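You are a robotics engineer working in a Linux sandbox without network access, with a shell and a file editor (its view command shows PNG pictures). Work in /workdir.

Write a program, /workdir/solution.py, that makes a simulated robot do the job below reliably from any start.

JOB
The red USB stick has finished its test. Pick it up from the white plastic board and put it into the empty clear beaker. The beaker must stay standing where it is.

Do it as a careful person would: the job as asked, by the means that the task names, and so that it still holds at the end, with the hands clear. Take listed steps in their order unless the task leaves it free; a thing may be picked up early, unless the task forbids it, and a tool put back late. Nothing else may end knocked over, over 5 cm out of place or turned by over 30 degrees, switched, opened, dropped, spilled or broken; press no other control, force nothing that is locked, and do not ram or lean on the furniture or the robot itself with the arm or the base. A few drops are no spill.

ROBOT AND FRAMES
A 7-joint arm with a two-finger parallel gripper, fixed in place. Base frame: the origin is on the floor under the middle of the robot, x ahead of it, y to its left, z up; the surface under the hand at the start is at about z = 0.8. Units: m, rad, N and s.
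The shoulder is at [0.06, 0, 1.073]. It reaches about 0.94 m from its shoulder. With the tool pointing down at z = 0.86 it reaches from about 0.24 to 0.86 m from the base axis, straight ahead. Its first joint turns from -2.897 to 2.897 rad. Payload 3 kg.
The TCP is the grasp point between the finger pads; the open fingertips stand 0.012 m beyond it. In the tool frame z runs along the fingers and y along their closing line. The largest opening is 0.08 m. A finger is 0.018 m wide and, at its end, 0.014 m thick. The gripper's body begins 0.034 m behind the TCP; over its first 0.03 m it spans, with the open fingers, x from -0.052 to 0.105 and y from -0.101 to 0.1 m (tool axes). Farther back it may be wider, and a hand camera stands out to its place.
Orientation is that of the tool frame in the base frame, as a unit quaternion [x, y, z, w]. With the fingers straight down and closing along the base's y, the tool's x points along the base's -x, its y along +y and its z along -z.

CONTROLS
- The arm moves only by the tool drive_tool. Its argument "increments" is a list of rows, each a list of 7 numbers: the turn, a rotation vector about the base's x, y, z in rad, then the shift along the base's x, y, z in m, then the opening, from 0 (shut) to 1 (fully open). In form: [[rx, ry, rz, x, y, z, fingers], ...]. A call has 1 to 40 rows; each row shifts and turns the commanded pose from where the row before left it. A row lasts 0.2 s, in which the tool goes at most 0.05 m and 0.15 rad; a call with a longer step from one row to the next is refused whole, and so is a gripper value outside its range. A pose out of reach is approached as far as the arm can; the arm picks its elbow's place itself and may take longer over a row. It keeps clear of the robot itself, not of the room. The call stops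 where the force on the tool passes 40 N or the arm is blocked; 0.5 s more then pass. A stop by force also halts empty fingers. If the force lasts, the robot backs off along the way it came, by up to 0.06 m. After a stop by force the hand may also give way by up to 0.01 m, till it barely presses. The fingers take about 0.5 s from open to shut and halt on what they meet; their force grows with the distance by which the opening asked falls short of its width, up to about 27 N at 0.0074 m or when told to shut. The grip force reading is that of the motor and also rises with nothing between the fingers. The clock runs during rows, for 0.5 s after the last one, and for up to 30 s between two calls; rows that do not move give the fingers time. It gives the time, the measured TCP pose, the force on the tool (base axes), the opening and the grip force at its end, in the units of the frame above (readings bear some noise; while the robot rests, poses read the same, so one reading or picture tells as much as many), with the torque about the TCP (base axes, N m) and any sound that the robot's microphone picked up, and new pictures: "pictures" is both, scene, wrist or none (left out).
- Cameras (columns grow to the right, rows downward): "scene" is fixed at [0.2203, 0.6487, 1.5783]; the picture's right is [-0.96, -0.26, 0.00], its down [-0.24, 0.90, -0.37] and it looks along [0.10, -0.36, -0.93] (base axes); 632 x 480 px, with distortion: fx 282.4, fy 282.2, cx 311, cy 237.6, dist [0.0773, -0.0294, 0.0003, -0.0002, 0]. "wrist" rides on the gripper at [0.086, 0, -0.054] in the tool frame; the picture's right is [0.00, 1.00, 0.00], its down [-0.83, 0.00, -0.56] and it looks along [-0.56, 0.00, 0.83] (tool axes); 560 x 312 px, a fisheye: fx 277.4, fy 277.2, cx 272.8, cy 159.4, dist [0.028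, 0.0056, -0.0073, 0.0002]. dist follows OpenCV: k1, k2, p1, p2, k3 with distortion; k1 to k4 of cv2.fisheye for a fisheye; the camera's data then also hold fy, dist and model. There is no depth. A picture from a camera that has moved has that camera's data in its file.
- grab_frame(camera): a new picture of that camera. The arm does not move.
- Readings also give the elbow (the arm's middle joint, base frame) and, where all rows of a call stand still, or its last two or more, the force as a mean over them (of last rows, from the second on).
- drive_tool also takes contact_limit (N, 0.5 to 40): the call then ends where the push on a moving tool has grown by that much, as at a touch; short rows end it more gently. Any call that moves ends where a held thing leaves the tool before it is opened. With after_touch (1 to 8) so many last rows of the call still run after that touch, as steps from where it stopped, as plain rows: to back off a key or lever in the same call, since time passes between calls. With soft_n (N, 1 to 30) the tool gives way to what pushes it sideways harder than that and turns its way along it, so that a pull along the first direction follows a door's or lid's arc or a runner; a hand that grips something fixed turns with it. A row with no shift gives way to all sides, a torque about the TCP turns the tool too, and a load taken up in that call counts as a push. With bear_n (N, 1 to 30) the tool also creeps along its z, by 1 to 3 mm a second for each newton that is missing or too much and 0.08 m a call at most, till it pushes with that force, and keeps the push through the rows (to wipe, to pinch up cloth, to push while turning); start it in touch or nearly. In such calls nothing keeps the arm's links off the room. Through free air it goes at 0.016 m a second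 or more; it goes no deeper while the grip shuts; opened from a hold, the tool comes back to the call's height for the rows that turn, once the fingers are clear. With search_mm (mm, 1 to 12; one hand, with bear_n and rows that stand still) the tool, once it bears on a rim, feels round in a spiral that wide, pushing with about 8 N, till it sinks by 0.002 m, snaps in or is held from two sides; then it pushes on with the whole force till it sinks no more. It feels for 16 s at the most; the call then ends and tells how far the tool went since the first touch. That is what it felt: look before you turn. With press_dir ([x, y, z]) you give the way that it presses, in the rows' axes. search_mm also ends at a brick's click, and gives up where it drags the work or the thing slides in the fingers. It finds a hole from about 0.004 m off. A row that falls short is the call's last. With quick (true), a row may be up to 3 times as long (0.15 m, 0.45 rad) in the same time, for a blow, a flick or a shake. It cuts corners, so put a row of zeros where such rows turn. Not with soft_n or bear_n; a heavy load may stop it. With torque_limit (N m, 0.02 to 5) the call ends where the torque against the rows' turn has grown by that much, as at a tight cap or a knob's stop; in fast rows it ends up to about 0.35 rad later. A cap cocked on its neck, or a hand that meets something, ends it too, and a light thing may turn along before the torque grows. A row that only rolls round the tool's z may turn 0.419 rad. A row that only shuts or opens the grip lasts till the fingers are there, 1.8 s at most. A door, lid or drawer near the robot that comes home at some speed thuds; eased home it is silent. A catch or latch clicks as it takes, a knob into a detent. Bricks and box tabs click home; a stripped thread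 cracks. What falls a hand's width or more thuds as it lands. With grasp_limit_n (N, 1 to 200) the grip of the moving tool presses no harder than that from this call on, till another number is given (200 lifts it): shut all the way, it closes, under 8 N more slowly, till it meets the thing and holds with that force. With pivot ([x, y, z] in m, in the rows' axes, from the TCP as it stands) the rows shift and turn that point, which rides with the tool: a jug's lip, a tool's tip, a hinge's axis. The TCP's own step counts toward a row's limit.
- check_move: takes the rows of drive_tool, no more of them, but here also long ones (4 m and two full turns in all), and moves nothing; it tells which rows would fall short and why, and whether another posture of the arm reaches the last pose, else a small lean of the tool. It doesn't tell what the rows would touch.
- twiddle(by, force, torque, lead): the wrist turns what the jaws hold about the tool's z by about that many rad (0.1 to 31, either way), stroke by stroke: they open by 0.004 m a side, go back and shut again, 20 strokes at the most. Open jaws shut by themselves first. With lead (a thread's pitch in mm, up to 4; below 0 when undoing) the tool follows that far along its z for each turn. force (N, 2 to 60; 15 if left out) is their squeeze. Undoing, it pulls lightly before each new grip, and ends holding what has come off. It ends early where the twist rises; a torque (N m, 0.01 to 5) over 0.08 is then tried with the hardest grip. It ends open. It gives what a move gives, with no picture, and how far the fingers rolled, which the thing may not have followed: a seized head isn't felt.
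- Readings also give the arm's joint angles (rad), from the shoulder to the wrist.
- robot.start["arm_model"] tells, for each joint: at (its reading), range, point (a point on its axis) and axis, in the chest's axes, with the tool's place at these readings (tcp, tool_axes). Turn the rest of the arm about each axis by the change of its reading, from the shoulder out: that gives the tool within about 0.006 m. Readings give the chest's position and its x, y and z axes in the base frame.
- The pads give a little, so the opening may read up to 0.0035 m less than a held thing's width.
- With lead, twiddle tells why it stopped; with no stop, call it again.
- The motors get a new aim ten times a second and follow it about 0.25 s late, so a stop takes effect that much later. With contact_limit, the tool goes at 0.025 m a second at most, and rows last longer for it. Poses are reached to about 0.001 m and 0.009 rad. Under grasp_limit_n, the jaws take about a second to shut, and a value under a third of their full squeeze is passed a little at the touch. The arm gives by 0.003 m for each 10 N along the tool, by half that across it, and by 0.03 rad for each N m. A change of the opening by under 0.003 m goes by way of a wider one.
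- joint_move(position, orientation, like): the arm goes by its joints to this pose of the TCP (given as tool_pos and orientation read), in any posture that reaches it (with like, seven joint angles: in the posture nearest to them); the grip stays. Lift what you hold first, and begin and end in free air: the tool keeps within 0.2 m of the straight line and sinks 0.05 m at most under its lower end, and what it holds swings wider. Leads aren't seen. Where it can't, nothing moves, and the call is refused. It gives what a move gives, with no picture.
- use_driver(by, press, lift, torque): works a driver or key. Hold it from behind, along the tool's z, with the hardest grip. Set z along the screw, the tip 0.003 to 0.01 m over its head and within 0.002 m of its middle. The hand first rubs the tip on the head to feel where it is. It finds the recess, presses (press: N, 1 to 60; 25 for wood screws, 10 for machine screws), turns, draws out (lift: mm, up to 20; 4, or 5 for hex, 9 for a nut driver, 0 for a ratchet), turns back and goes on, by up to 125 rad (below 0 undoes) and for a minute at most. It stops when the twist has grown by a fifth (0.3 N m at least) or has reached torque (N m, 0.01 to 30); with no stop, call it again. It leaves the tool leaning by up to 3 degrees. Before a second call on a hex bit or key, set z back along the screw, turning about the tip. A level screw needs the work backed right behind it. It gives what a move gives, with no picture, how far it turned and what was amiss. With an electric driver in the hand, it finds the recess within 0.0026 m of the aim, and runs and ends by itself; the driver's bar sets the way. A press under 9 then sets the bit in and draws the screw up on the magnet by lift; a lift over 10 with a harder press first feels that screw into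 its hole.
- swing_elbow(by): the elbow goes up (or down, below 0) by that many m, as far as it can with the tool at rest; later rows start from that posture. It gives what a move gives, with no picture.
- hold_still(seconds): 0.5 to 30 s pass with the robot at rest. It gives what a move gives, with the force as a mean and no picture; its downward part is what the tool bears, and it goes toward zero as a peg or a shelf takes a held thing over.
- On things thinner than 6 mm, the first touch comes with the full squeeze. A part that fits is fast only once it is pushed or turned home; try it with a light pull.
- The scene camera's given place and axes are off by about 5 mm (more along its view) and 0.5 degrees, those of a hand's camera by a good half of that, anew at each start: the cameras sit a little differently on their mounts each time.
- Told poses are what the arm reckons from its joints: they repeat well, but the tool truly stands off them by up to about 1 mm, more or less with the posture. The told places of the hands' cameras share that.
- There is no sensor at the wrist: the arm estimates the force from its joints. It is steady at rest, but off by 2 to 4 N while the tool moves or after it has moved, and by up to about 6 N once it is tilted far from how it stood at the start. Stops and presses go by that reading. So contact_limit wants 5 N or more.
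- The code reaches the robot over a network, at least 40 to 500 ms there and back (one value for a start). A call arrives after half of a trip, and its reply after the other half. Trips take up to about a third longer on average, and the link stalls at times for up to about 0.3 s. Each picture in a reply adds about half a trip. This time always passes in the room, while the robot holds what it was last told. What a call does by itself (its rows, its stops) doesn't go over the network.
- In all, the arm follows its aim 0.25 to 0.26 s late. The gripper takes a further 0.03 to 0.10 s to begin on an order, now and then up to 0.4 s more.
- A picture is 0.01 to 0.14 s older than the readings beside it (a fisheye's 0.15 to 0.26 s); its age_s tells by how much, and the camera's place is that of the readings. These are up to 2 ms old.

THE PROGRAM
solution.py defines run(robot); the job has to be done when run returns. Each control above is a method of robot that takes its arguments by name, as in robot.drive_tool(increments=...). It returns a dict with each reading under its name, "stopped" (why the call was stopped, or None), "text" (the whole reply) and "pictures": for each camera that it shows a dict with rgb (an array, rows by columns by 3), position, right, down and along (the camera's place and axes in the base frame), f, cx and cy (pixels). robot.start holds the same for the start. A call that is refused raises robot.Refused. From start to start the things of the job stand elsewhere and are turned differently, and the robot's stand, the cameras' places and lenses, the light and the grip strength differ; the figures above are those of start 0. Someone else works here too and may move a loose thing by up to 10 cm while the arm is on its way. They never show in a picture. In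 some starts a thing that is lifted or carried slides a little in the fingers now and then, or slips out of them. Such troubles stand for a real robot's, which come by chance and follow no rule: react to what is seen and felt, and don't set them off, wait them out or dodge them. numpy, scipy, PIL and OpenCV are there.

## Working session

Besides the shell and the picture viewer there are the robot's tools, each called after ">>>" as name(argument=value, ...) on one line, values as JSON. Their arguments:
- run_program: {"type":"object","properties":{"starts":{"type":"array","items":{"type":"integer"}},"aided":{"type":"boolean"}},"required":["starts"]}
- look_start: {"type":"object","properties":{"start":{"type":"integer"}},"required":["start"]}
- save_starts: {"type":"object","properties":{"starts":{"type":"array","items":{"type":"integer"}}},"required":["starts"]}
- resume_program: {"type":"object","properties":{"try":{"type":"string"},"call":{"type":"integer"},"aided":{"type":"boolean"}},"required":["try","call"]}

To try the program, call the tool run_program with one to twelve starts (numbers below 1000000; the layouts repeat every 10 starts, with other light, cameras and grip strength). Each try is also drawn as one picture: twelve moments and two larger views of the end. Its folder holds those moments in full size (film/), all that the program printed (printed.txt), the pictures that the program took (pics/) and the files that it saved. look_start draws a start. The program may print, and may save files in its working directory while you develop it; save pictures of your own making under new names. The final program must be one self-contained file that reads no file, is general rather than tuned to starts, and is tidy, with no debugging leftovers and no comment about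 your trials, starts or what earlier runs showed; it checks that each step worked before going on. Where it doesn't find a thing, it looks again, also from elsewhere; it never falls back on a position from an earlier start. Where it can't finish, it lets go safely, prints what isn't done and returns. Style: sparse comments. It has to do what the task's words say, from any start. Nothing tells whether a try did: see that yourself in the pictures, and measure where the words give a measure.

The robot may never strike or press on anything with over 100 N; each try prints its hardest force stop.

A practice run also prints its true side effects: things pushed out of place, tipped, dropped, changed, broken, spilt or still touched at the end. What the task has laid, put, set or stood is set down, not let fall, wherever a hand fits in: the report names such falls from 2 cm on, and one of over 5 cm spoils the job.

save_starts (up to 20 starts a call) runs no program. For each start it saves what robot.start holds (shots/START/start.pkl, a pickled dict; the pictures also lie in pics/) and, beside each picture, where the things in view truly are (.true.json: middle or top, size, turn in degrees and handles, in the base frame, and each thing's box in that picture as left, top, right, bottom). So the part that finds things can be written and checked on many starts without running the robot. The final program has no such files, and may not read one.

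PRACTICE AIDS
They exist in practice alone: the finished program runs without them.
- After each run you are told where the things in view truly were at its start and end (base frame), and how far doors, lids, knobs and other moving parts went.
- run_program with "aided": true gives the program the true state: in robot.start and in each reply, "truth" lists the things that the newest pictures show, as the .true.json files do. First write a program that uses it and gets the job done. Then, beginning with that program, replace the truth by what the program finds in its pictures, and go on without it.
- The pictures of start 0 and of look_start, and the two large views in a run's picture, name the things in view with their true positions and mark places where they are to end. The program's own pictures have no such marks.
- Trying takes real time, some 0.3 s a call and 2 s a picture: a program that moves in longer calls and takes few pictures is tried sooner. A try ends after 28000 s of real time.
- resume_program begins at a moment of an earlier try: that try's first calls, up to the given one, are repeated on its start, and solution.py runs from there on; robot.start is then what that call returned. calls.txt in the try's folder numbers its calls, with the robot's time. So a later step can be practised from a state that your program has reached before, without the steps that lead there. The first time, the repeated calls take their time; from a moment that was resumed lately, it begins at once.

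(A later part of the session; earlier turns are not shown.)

View /workdir/v/s0.png

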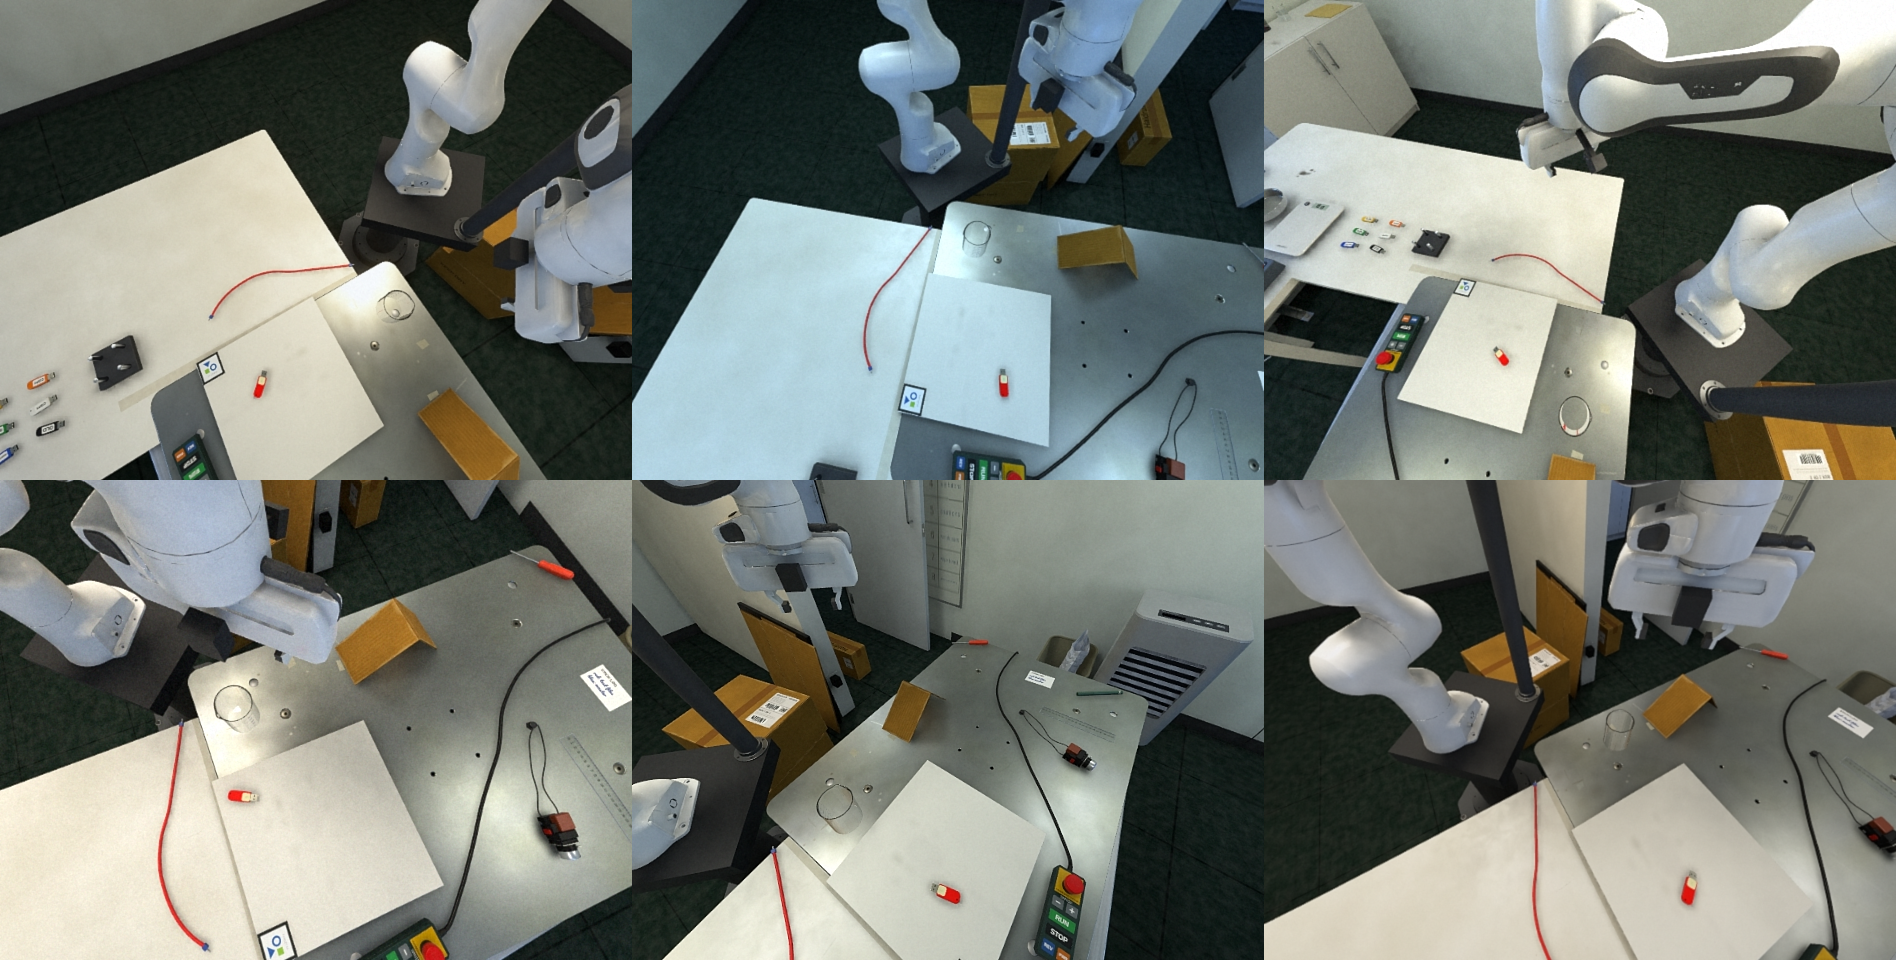

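View /workdir/v/s1.png

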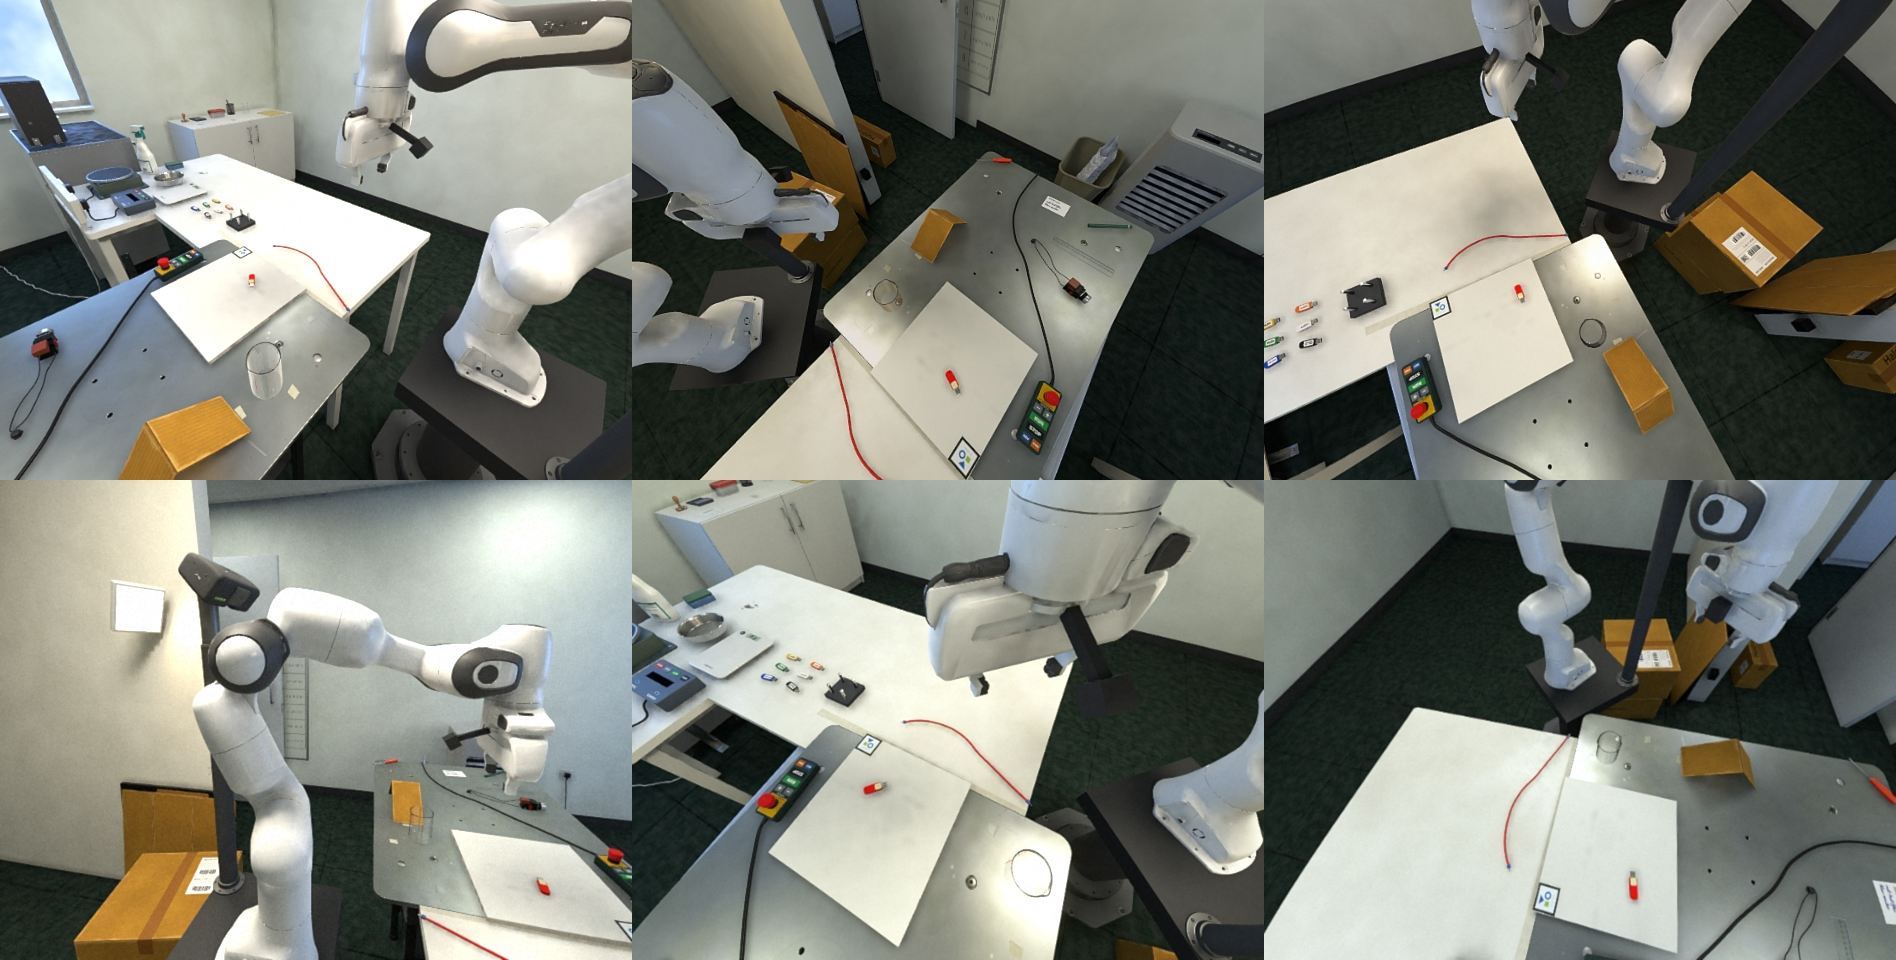

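View /workdir/v/w0.png

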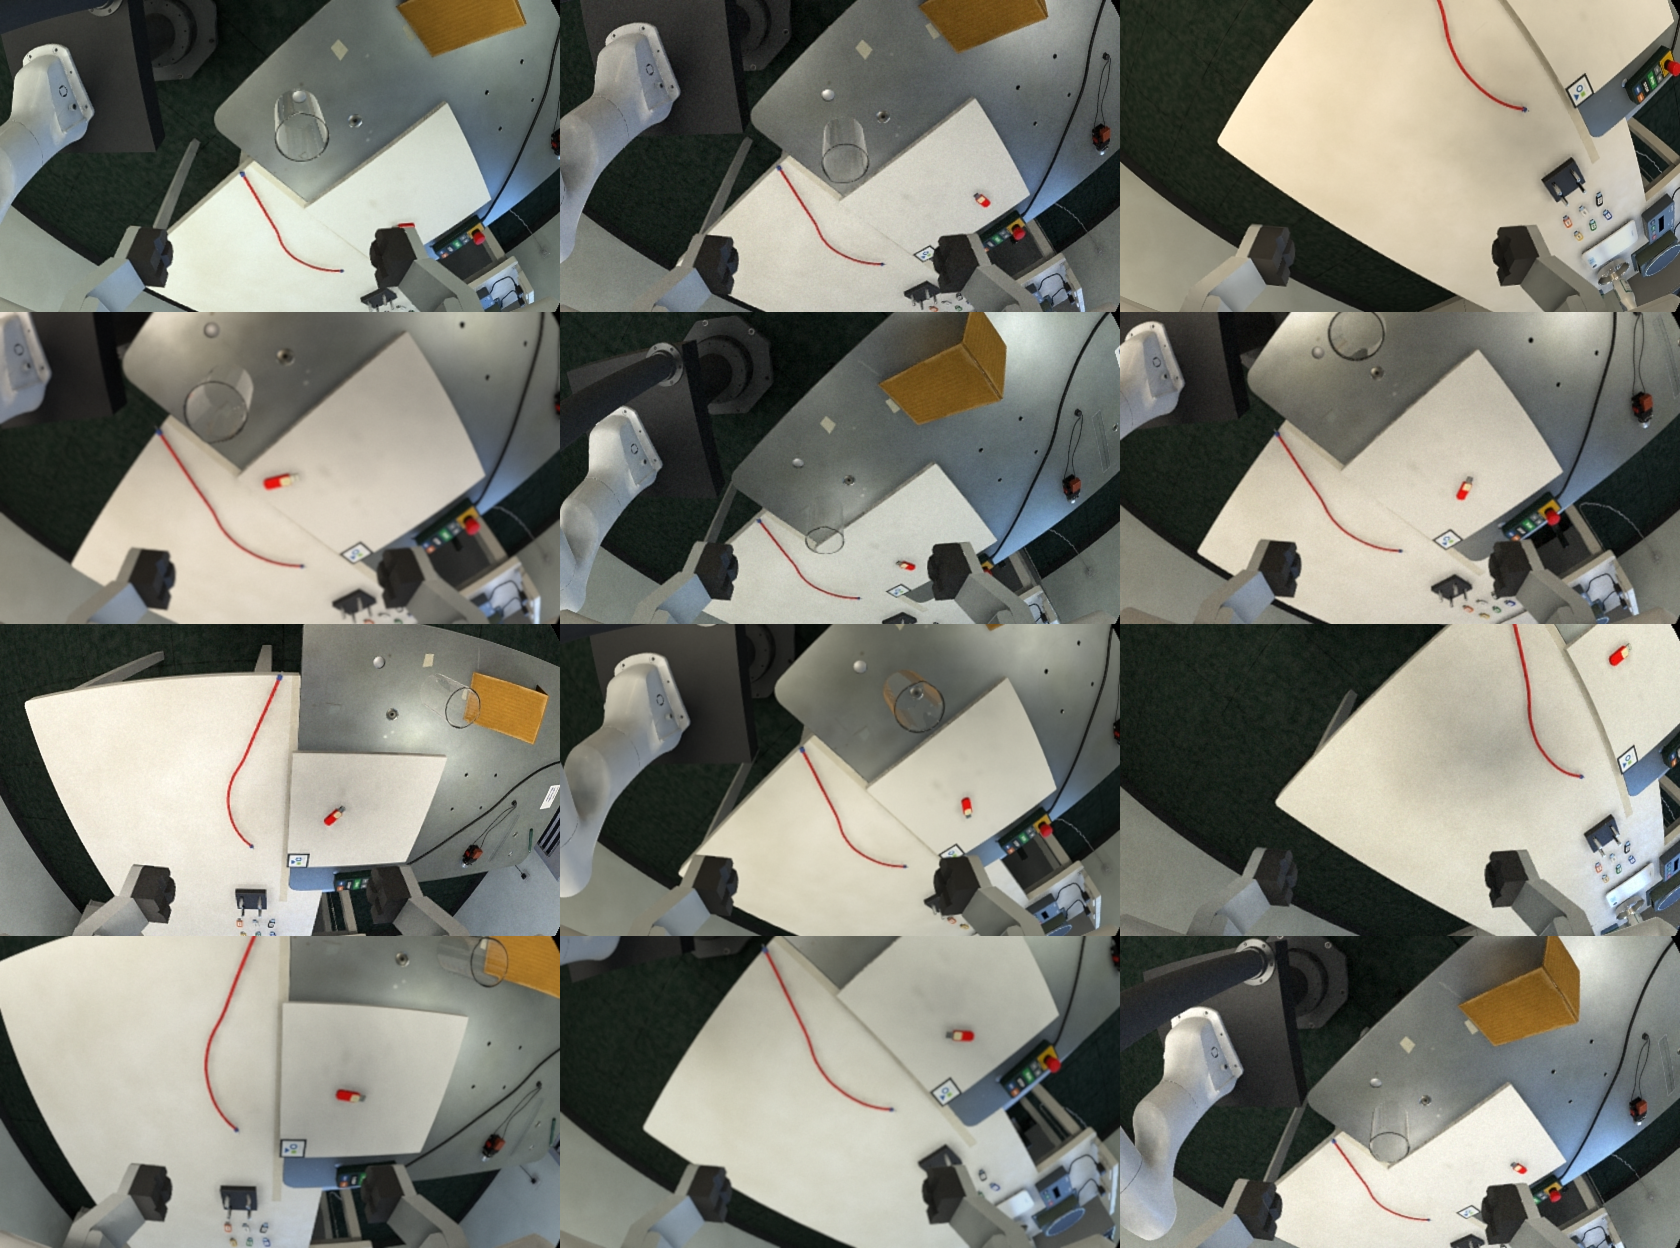

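```bash
cd /workdir; cat > lib.py <<'EOF'
import numpy as np, pickle
from scipy.spatial.transform import Rotation as Rot

def frame(yaw, tilt=0.0):
    d=np.array([np.cos(yaw),np.sin(yaw),0]); up=np.array([0,0,1.])
    z=np.sin(tilt)*d-np.cos(tilt)*up; x=np.cos(tilt)*d+np.sin(tilt)*up
    return np.column_stack([x,np.cross(z,x),z])

class Arm:
    def __init__(s,robot):
        s.r=robot; s.last=robot.start; s.grip=1.0; s.log=[]
    @property
    def p(s): return np.array(s.last['tool_pos'],float)
    @property
    def R(s): return Rot.from_quat(s.last['orientation']).as_matrix()
    def rows(s,p,R,step=0.04,turn=0.13):
        dp=np.asarray(p)-s.p; w=Rot.from_matrix(R@s.R.T).as_rotvec()
        n=max(1,int(np.ceil(max(np.linalg.norm(dp)/step,np.linalg.norm(w)/turn))))
        return [[*(w/n),*(dp/n),s.grip]]*n
    def drive(s,rows,**k):
        rows=[[float(x) for x in r] for r in rows]
        for i in range(0,len(rows),40):
            s.last=s.r.drive_tool(increments=rows[i:i+40],**k)
            if s.last['stopped']: print('stopped',s.last['stopped']); break
        return s.last
    def move(s,p,R=None,step=0.04,**k):
        return s.drive(s.rows(p,s.R if R is None else R,step),**k)
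    def fingers(s,w,**k):
        s.grip=w/0.08
        return s.drive([[0,0,0,0,0,0,s.grip]],**k)
    def look(s,cam='wrist'):
        r=s.r.grab_frame(camera=cam)
        s.log.append({k:v for k,v in r.items()})
        return r
    def save(s,name='log.pkl'): pickle.dump(s.log,open(name,'wb'))
def thing(r,name):
    t=r['truth']
    if isinstance(t,dict):
        t=sum([(v['things'] if isinstance(v,dict) else v) for v in t.values() if isinstance(v,(dict,list))],[])
    for x in t:
        if x['name']==name: return x
EOF
cat > solution.py <<'EOF'
import sys; sys.path.insert(0,'/workdir')
from lib import *
def run(robot):
    print(robot.start['truth'])
    a=Arm(robot)
    st=thing(robot.start,'usb stick'); bk=thing(robot.start,'lab beaker')
    c=np.array(st['centre']); b=np.array(bk['centre']); yaw=np.radians(st['yaw'])
    if np.cos(yaw)>0: yaw+=np.pi
    R=frame(yaw)
    r=a.move([c[0],c[1],0.95],R,pictures='both'); print(r['text']); print(r.keys())
    print(robot.check_move(increments=[[0,0,0,0.5,0.5,0,1]]))
    a.fingers(0.04)
    a.move([c[0],c[1],0.85],R,pictures='wrist')
    r=a.move([c[0],c[1],0.82],R,contact_limit=6,step=0.003,pictures='wrist'); print(r['text'])
    a.move(a.p+[0,0,0.001])
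    r=a.fingers(0.0,pictures='both'); print(r['text'])
    r=a.move([c[0],c[1],0.96],R,pictures='both'); print(r['text'])
    r=a.move([b[0],b[1],0.96],R,pictures='both')
    r=a.move([b[0],b[1],0.915],R,pictures='both')
    r=a.move([b[0],b[1],0.86],R,contact_limit=6,step=0.003,pictures='both'); print(r['text'])
    a.move(a.p+[0,0,0.012])
    r=a.fingers(0.026,pictures='both'); print(r['text'])
    r=a.move([b[0],b[1],1.0],R,pictures='both')
EOF
```

```text
(no output)
```

>>> run_program(starts=[7], aided=true)

```text
start 7: the program ran to its end; ended at 22 s after 14 calls; force stops 0; side effects: none; picture: runs/002_start7/film.png
truly, at the start (base frame, m): usb stick middle [0.226, 0.671, 0.817], turned -155.0 degrees; lab beaker middle [-0.01, 0.502, 0.847], turned 1.0 degrees
truly, at the end (base frame, m): usb stick middle [-0.01, 0.503, 0.808], turned -151.0 degrees; lab beaker middle [-0.011, 0.503, 0.847], turned 2.0 degrees; crimp pin middle [0.098, 0.332, 0.803], turned -157.0 degrees; folded cardboard strip middle [-0.235, 0.672, 0.852], turned 48.0 degrees; white plastic board middle [0.181, 0.682, 0.806], turned 45.0 degrees; red test lead middle [0.29, 0.425, 0.803]
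truly, parts that move: pendant reverse key slides from 0 (shut) to 2 (open) mm: -0 at the start, -0 to -0 on the way, -0 at the end; pendant stop key slides from 0 (shut) to 2 (open) mm: -0 at the start, -0 to -0 on the way, -0 at the end; pendant minus key slides from 0 (shut) to 2 (open) mm: -0 at the start, -0 to -0 on the way, -0 at the end; pendant run key slides from 0 (shut) to 2 (open) mm: -0 at the start, -0 to -0 on the way, -0 at the end; pendant power key slides from 0 (shut) to 2 (open) mm: -0 at the start, -0 to -0 on the way, -0 at the end; emergency stop button slides from 0 (shut) to 5 (open) mm: 0 at the start, 0 to 0 on the way, 0 at the end; pendant plus key slides from 0 (shut) to 2 (open) mm: -0 at the start, -0 to -0 on the way, -0 at the end
: [0.1659, 0.2569, 1.2441]
joints allow a turn about the tool's z of: [1.571, -5.061]
chest position: [-0.0, -0.0002, 1.073]
chest axes: [[1.0, 0.0, 0.0], [0.0, 1.0, 0.0], [0.0, 0.0, 1.0]]
stopped in row 11: the force on the tool changed by as much as was asked; the commanded pose now lies on the row's line, as far along as the tool got
t: 10.3
tool_pos: [0.2256, 0.6705, 0.8261]
orientation: [-0.218, 0.976, 0.0, -0.001]
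contact_force: [0.2, 0.2, 0.1]
mean force: [0.26, 0.06, 0.15]
wrist_torque: [-0.12, 0.14, -0.03]
grip_width: 0.0186
finger_force: 36.4
joint angles: [1.1, 0.768, 0.267, 1.614, -0.258, 0.798, 1.038]
elbow: [0.166, 0.2557, 1.2451]
joints allow a turn about the tool's z of: [1.571, -5.061]
chest position: [-0.0, -0.0002, 1.073]
chest axes: [[1.0, 0.0, 0.0], [0.0, 1.0, 0.0], [0.0, 0.0, 1.0]]
t: 11.8
tool_pos: [0.2264, 0.6712, 0.9595]
orientation: [-0.213, 0.977, -0.001, 0.002]
contact_force: [0.3, -1.2, 0.4]
wrist_torque: [0.07, 0.02, -0.03]
grip_width: 0.0186
finger_force: 35.4
joint angles: [1.073, 0.567, 0.311, 1.581, -0.201, 1.025, 1.014]
elbow: [0.1502, 0.219, 1.2968]
joints allow a turn about the tool's z of: [1.222, -5.061]
chest position: [-0.0, -0.0002, 1.073]
chest axes: [[1.0, 0.0, 0.0], [0.0, 1.0, 0.0], [0.0, 0.0, 1.0]]
stopped stopped in row 14: the force on the tool changed by as much as was asked; the commanded pose now lies on the row's line, as far along as the tool got
t: 18.8
tool_pos: [-0.0105, 0.5023, 0.8804]
orientation: [-0.217, 0.976, 0.001, -0.001]
contact_force: [0.0, -1.7, 2.0]
wrist_torque: [0.02, 0.13, 0.06]
grip_width: 0.0183
finger_force: 36.3
joint angles: [1.216, 0.223, 0.478, 2.374, -0.187, 0.574, 1.407]
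elbow: [0.0729, 0.1461, 1.3649]
joints allow a turn about the tool's z of: [0.698, -5.585]
chest position: [-0.0, -0.0002, 1.073]
chest axes: [[1.0, 0.0, 0.0], [0.0, 1.0, 0.0], [0.0, 0.0, 1.0]]
stopped in row 14: the force on the tool changed by as much as was asked; the commanded pose now lies on the row's line, as far along as the tool got
t: 20.7
tool_pos: [-0.0105, 0.5019, 0.892]
orientation: [-0.216, 0.976, -0.004, 0.002]
contact_force: [0.8, -1.1, 0.4]
mean force: [0.69, -0.96, 0.57]
wrist_torque: [0.05, 0.03, 0.03]
grip_width: 0.0264
finger_force: 0.1
joint angles: [1.213, 0.197, 0.489, 2.367, -0.168, 0.614, 1.396]
elbow: [0.07, 0.1381, 1.3687]
joints allow a turn about the tool's z of: [0.698, -5.585]
chest position: [-0.0, -0.0002, 1.073]
chest axes: [[1.0, 0.0, 0.0], [0.0, 1.0, 0.0], [0.0, 0.0, 1.0]]
```

```bash
cd /workdir; ls runs/002_start7 runs/002_start7/pics runs/002_start7/film; head -c 3500 runs/002_start7/printed.txt; cat runs/002_start7/calls.txt
```

```text
runs/002_start7:
calls.txt
film
film.png
pics
printed.txt
solution.py

runs/002_start7/film:
00_0s.png
01_3s.png
02_8s.png
03_10s.png
04_12s.png
05_14s.png
06_14s.png
07_15s.png
08_19s.png
09_21s.png
10_22s.png
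11_22s.png

runs/002_start7/pics:
000_scene.json
000_scene.png
000_wrist.json
000_wrist.png
001_scene.json
001_scene.png
001_wrist.json
001_wrist.png
004_wrist.json
004_wrist.png
005_wrist.json
005_wrist.png
008_scene.json
008_scene.png
008_wrist.json
008_wrist.png
009_scene.json
009_scene.png
009_wrist.json
009_wrist.png
010_scene.json
010_scene.png
010_wrist.json
010_wrist.png
011_scene.json
011_scene.png
011_wrist.json
011_wrist.png
012_scene.json
012_scene.png
012_wrist.json
012_wrist.png
014_scene.json
014_scene.png
014_wrist.json
014_wrist.png
015_scene.json
015_scene.png
015_wrist.json
015_wrist.png
[{'name': 'usb stick', 'centre': [0.226, 0.671, 0.817], 'size': [0.057, 0.02, 0.009], 'yaw': -155.0, 'tilt': 0, 'foot_top_z': [0.813, 0.821]}, {'name': 'lab beaker', 'centre': [-0.01, 0.502, 0.847], 'size': [0.075, 0.071, 0.095], 'yaw': 1.0, 'tilt': 0, 'foot_top_z': [0.8, 0.895]}]
t: 3.1
tool_pos: [0.227, 0.6721, 0.9503]
orientation: [-0.218, 0.976, 0.0, -0.001]
contact_force: [0.9, 0.0, -0.7]
wrist_torque: [0.03, 0.17, 0.12]
grip_width: 0.08
finger_force: 0.1
joint angles: [1.068, 0.581, 0.316, 1.585, -0.201, 1.009, 1.004]
elbow: [0.1529, 0.222, 1.294]
joints allow a turn about the tool's z of: [1.222, -5.061]
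chest position: [-0.0, -0.0001, 1.073]
chest axes: [[1.0, -0.0001, 0.0], [0.0001, 1.0, 0.0], [0.0, 0.0, 1.0]]
dict_keys(['stopped', 'text', 't', 'tool_pos', 'orientation', 'contact_force', 'wrist_torque', 'grip_width', 'finger_force', 'joint angles', 'elbow', "joints allow a turn about the tool's z of", 'chest position', 'chest axes', 'truth', 'pictures'])
{'stopped': None, 'text': 'would fall short: row 1 (row 1: the arm is stretched; short by 0.581 m and 0.0 rad; no clear posture reaches the last pose from here)', 'would fall short': 'row 1 (row 1: the arm is stretched; short by 0.581 m and 0.0 rad; no clear posture reaches the last pose from here)', 'truth': [{'name': 'usb stick', 'centre': [0.226, 0.671, 0.817], 'size': [0.057, 0.02, 0.009], 'yaw': -155.0, 'tilt': 0, 'foot_top_z': [0.813, 0.821]}, {'name': 'lab beaker', 'centre': [-0.01, 0.502, 0.847], 'size': [0.075, 0.071, 0.095], 'yaw': 1.0, 'tilt': 0, 'foot_top_z': [0.8, 0.895]}, {'name': 'white plastic board', 'centre': [0.181, 0.682, 0.806], 'size': [0.328, 0.331, 0.013], 'yaw': 45.0, 'tilt': 0, 'foot_top_z': [0.8, 0.813]}, {'name': 'camera target plate', 'centre': [0.374, 0.68, 0.813], 'size': [0.054, 0.054, 0.002], 'yaw': 44.0, 'tilt': 0, 'foot_top_z': [0.813, 0.814]}, {'name': 'pendant reverse key', 'centre': [0.349, 0.83, 0.826], 'handles': [[0.349, 0.83, 0.828]], 'moves': 'slides', 'axis': [0.0, 0.0, -1.0], 'now': -0.0, 'shut_open': [0.0, 0.002]}, {'name': 'pendant stop key', 'centre': [0.339, 0.854, 0.826], 'handles': [[0.339, 0.854, 0.828]], 'moves': 'slides', 'axis': [0.0, 0.0, -1.0], 'now': -0.0, 'shut_open': [0.0, 0.002]}, {'name': 'pendant minus key', 'centre': [0.296, 0.875, 0.826], 'handles': [[0.296, 0.875, 0.828]], 'moves': 'slides', 'axis': [0.0, 0.0, -1.0], 'now': -0.0, 'shut_open': [0.0, 0.002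]}, {'name': 'pendant run key', 'centre': [0.321, 0.869, 0.826], 'handles': [[0.321, 0.869, 0.828]], 'moves': 'slides', 'axis': [0.0, 0.0, -1.0], 'now': -0.0, 'shut_open': [0.0, 0.002]}, {'name': 'pendant power key', 'centre': [0.364, 0.848, 0.826], 'handles': [[0.364, 0.848, 0.828]], 'moves': 'slides', 'axis': [0.0, 0.0, -1.0], 'now': -0.0, 'shut_open': [0.0, 0.002]}, {'name': 'emergency stop button', 'centre': [0.278, 0.906, 0.852], 'handles': [[0.278, 0.906, 0.852]], 'moves': 'slides', 'axis': [0.0, 0.0, -1.0], 'now': 0.0, 'shut_open': [0.0, 0.005]}, {'name': 'control pendant', 'centre': [0.312, 0.877, 0.82], 'size': [0.054, 0.148, 0.039], 'yaw': 50.0, 'tilt': 0, 'foot_top_z': [0.8, 0.839]}, {'name': 'pendant plus key', 'centre': [0.312, 0.893, 0.826], 'handles': [[0.312, 0.893, 0.828]], 'moves': 'slides', 'axis': [0.0, 0.0, -1.0], 'now': -0.0, 'shut_open': [0.0, 0.002]}, {'name': 'crimp pin', 'centre': [0.426, 0.572, 0.803], 'size': [0.016, 0.008, 0.006], 'yaw': 76.0, 'tilt': 0, 'foot_top_z': [0.8, 0.806]}, {'name': 'red test lead', 'centre': [0.29, 0.425, 0.81 3.1 s drive_tool
2 3.3 s check_move
3 4.3 s drive_tool
4 5.5 s drive_tool
5 8.5 s drive_tool
6 9.3 s drive_tool
7 10.3 s drive_tool
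8 11.8 s drive_tool
9 14.2 s drive_tool
10 15.3 s drive_tool
11 18.8 s drive_tool
12 19.7 s drive_tool
13 20.7 s drive_tool
14 21.9 s drive_tool
```

View /workdir/runs/002_start7/film.png

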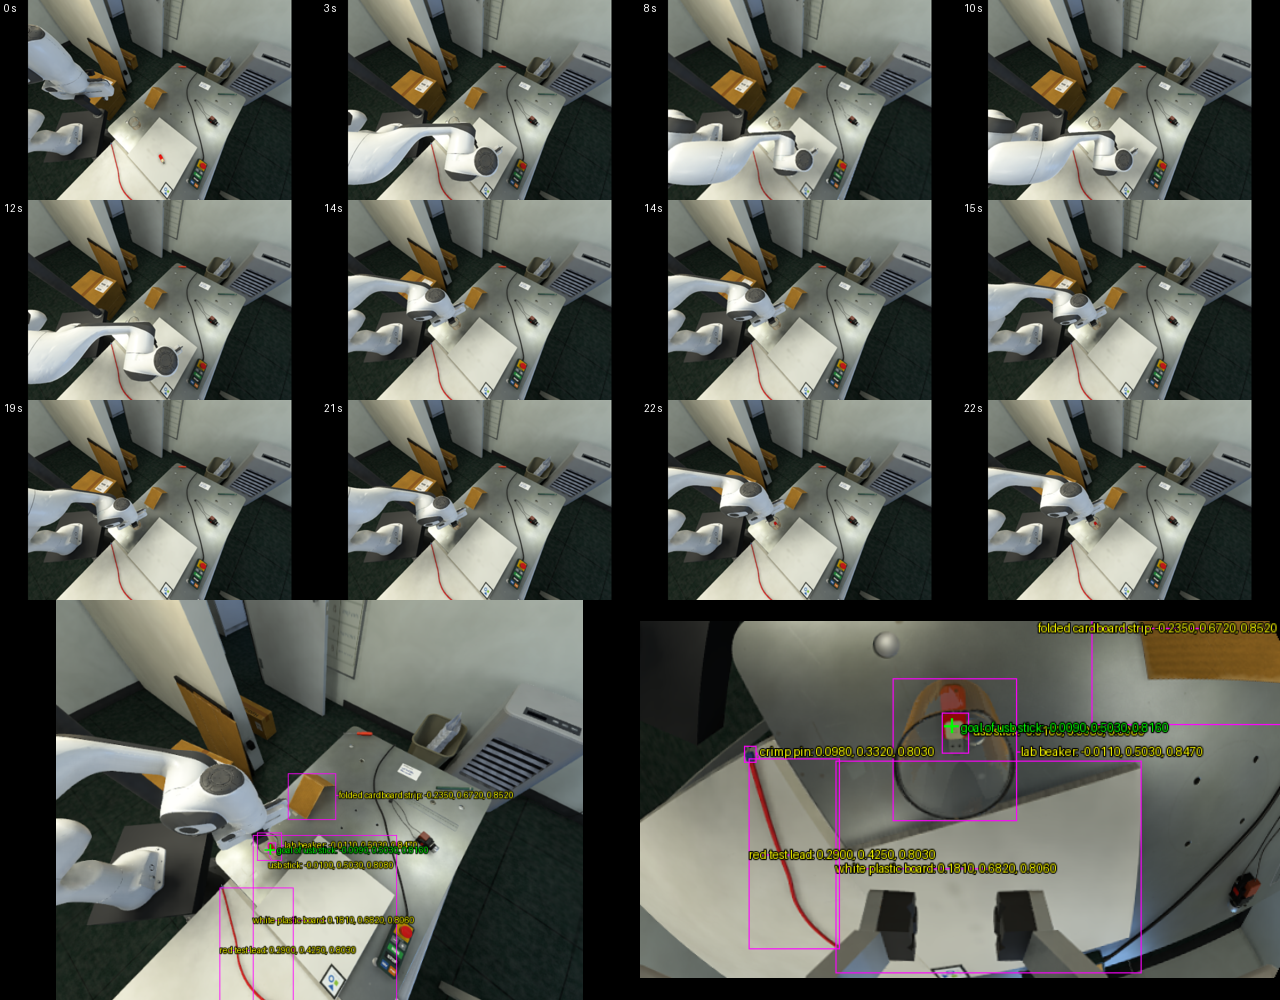

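```bash
cd /workdir; cat > mont.py <<'EOF'
import sys,cv2,glob,numpy as np
def mont(files,out,cols=3,scale=1.0,labels=None):
    ims=[]
    for k,f in enumerate(files):
        i=cv2.imread(f) if isinstance(f,str) else f.copy()
        i=cv2.resize(i,None,fx=scale,fy=scale,interpolation=cv2.INTER_CUBIC if scale>1 else cv2.INTER_AREA)
        t=labels[k] if labels else (f.split('/')[-3][-12:]+' '+f.split('/')[-1][:3] if isinstance(f,str) else str(k))
        cv2.putText(i,t,(3,12),0,0.45,(255,0,255),1); ims.append(i)
    h=max(i.shape[0] for i in ims); w=max(i.shape[1] for i in ims)
    ims=[cv2.copyMakeBorder(i,0,h-i.shape[0],0,w-i.shape[1],0) for i in ims]
    while len(ims)%cols: ims.append(ims[0]*0)
    cv2.imwrite(out,np.vstack([np.hstack(ims[i:i+cols]) for i in range(0,len(ims),cols)]))
if __name__=='__main__':
    mont(sys.argv[4:],sys.argv[1],int(sys.argv[2]),float(sys.argv[3]))
EOF
python3 mont.py v/a.png 3 1 runs/002_start7/pics/0{01,04,08,09,10,11,12,14,15}_wrist.png; grep -A3 "stopped in row 11" runs/002_start7/printed.txt | head; grep tool_pos runs/002_start7/printed.txt | cut -c1-80
```

```text
stopped stopped in row 11: the force on the tool changed by as much as was asked; the commanded pose now lies on the row's line, as far along as the tool got
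t: 8.5
tool_pos: [0.2256, 0.6714, 0.8249]
orientation: [-0.218, 0.976, 0.0, -0.001]
--
stopped in row 11: the force on the tool changed by as much as was asked; the commanded pose now lies on the row's line, as far along as the tool got
t: 10.3
tool_pos: [0.2256, 0.6705, 0.8261]
orientation: [-0.218, 0.976, 0.0, -0.001]
tool_pos: [0.227, 0.6721, 0.9503]
dict_keys(['stopped', 'text', 't', 'tool_pos', 'orientation', 'contact_force', '
tool_pos: [0.2256, 0.6714, 0.8249]
tool_pos: [0.2256, 0.6705, 0.8261]
tool_pos: [0.2264, 0.6712, 0.9595]
tool_pos: [-0.0105, 0.5023, 0.8804]
tool_pos: [-0.0105, 0.5019, 0.892]
```

View /workdir/v/a.png

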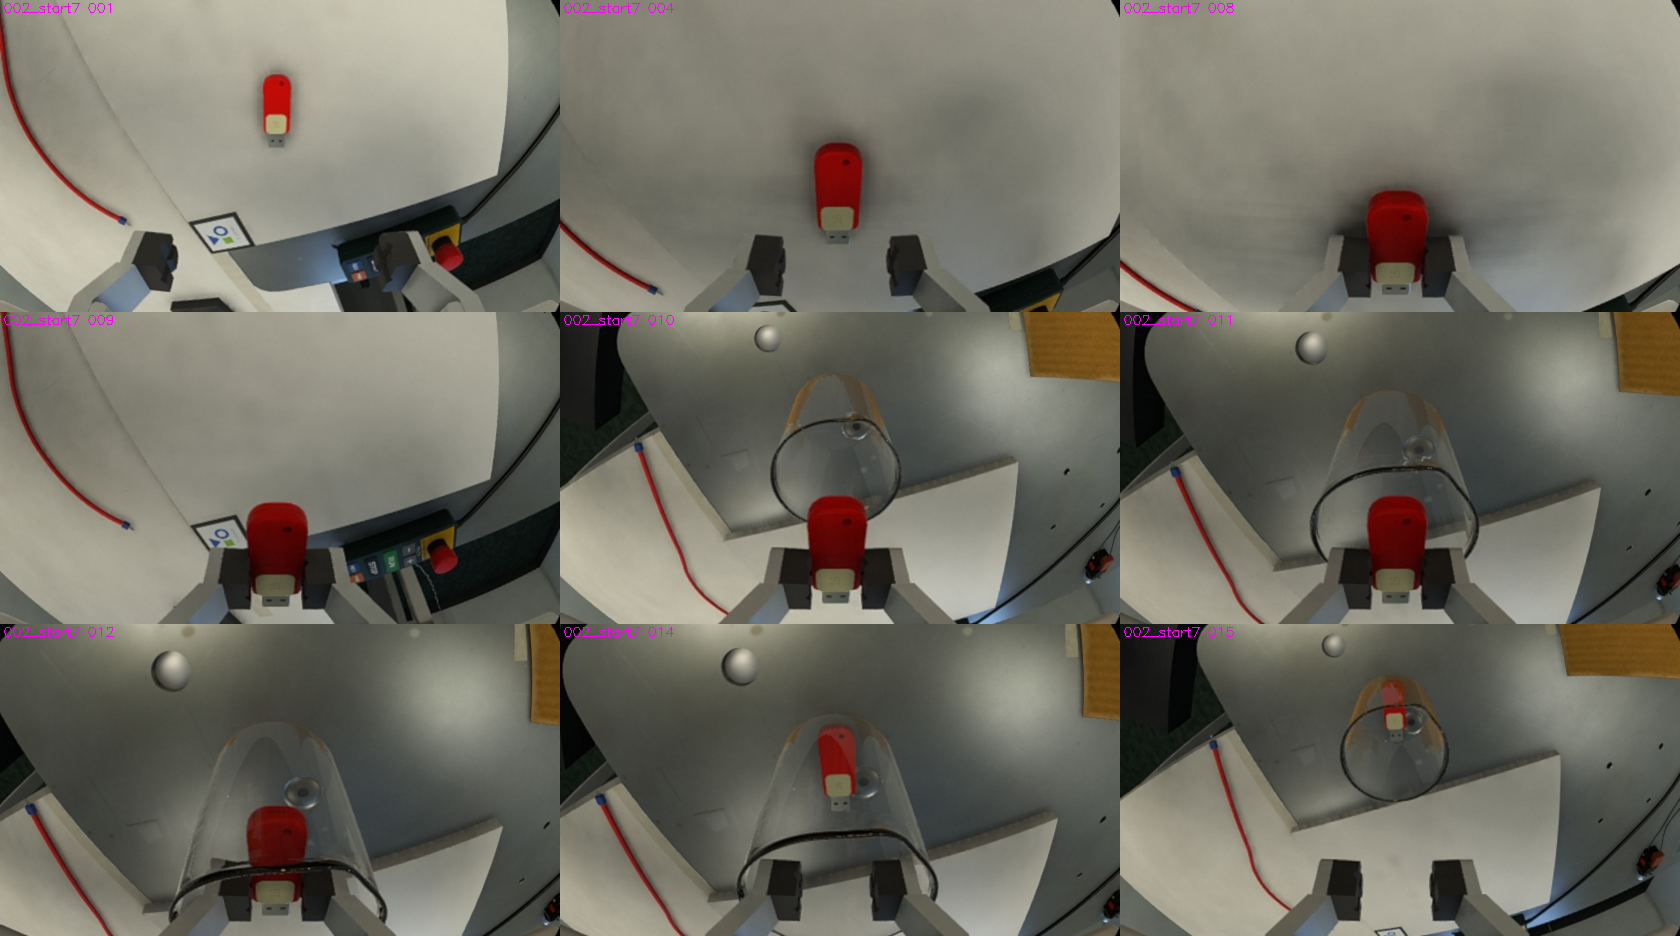

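```bash
cd /workdir; cat > solution.py <<'EOF'
import sys; sys.path.insert(0,'/workdir')
from lib import *
def az(p): return np.arctan2(p[1],p[0]-0.06)
class A(Arm):
    def __init__(s,r):
        super().__init__(r); s.yaw=np.pi; s.tilt=0
    def go(s,p,yaw=None,tilt=0,**k):
        yaw=s.yaw if yaw is None else yaw
        p=np.array(p,float); p0=s.p; R0=s.R
        n=max(1,int(np.ceil(max(np.linalg.norm(p-p0)/0.04,np.hypot(yaw-s.yaw,tilt-s.tilt)/0.12))))
        rows=[]
        for i in range(1,n+1):
            R=frame(s.yaw+(yaw-s.yaw)*i/n,s.tilt+(tilt-s.tilt)*i/n)
            rows.append([*Rot.from_matrix(R@R0.T).as_rotvec(),*((p-p0)/n),s.grip]); R0=R
        s.yaw,s.tilt=yaw,tilt
        r=s.drive(rows,**k)
        e=np.linalg.norm(s.p-p); w=Rot.from_matrix(s.R@frame(yaw,tilt).T).magnitude()
        print('go',p.round(3),round(yaw-az(p),2),tilt,'err %.4f %.3f'%(e,w),r['joint angles'],r['contact_force'])
        return r
    def look(s,tag,cam='wrist'):
        r=s.r.grab_frame(camera=cam); s.last=r; r['tag']=tag; s.log.append(r); return r
def run(robot):
    a=A(robot); s0=dict(robot.start); s0['tag']='start'; a.log.append(s0)
    st=thing(robot.start,'usb stick'); bk=thing(robot.start,'lab beaker')
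    c=np.array(st['centre']); b=np.array(bk['centre'])
    for d in (-0.3,0.35):
        t=az(c)+d
        a.go([0.06+0.55*np.cos(t),0.55*np.sin(t),1.15],t+np.pi,0.2); a.look('survey')
    bk=thing(a.last,'lab beaker') or bk; b=np.array(bk['centre'])
    for rel,z,tilt in ((2.2,1.05,0),(2.2,0.98,0),(3.7,0.98,0),(5.3,0.98,0),(3.7,1.0,0.6),(3.14,1.05,0)):
        a.go([b[0]+0.004,b[1]-0.003,z],az(b)+rel,tilt); a.look('rim')
    u=np.array([np.cos(az(c)),np.sin(az(c)),0])
    a.go(c-0.08*u+[0,0,0.2],az(c)+np.pi,0); a.look('stick')
    st=thing(a.last,'usb stick') or st; c=np.array(st['centre'])
    rel=(np.radians(st['yaw'])-az(c)-2.2)%np.pi+2.2
    yaw=rel+az(c)
    a.grip=0.55
    a.go([c[0],c[1],0.95],yaw); a.look('stick')
    st=thing(a.last,'usb stick') or st; c=np.array(st['centre'])
    a.go([c[0],c[1],0.87],yaw); a.look('stick')
    a.go([c[0],c[1],0.835],yaw)
    r=a.move([c[0],c[1],0.81],frame(yaw),contact_limit=6,step=0.003); print(a.p)
    a.move(a.p+[0,0,0.001])
    r=a.fingers(0.0); print(r['grip_width'],r['finger_force']); a.look('held')
    a.go([c[0],c[1],0.97],yaw); a.look('held'); print(a.last['grip_width'])
    a.go([b[0],b[1],0.99],az(b)+3.5); a.look('carry'); print(a.last['grip_width'])
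    bk=thing(a.last,'lab beaker') or bk; b=np.array(bk['centre'])
    a.go([b[0],b[1],0.935]); a.look('carry'); print(a.last['grip_width'])
    r=a.move([b[0],b[1],0.893],contact_limit=6,step=0.004); a.look('in')
    r=a.fingers(0.025); print(r['text'][:400])
    a.go([b[0],b[1],1.0]); a.look('end')
    a.go([b[0],b[1],1.0],tilt=0.6); a.look('end')
    a.save()
EOF
```

```text
(no output)
```

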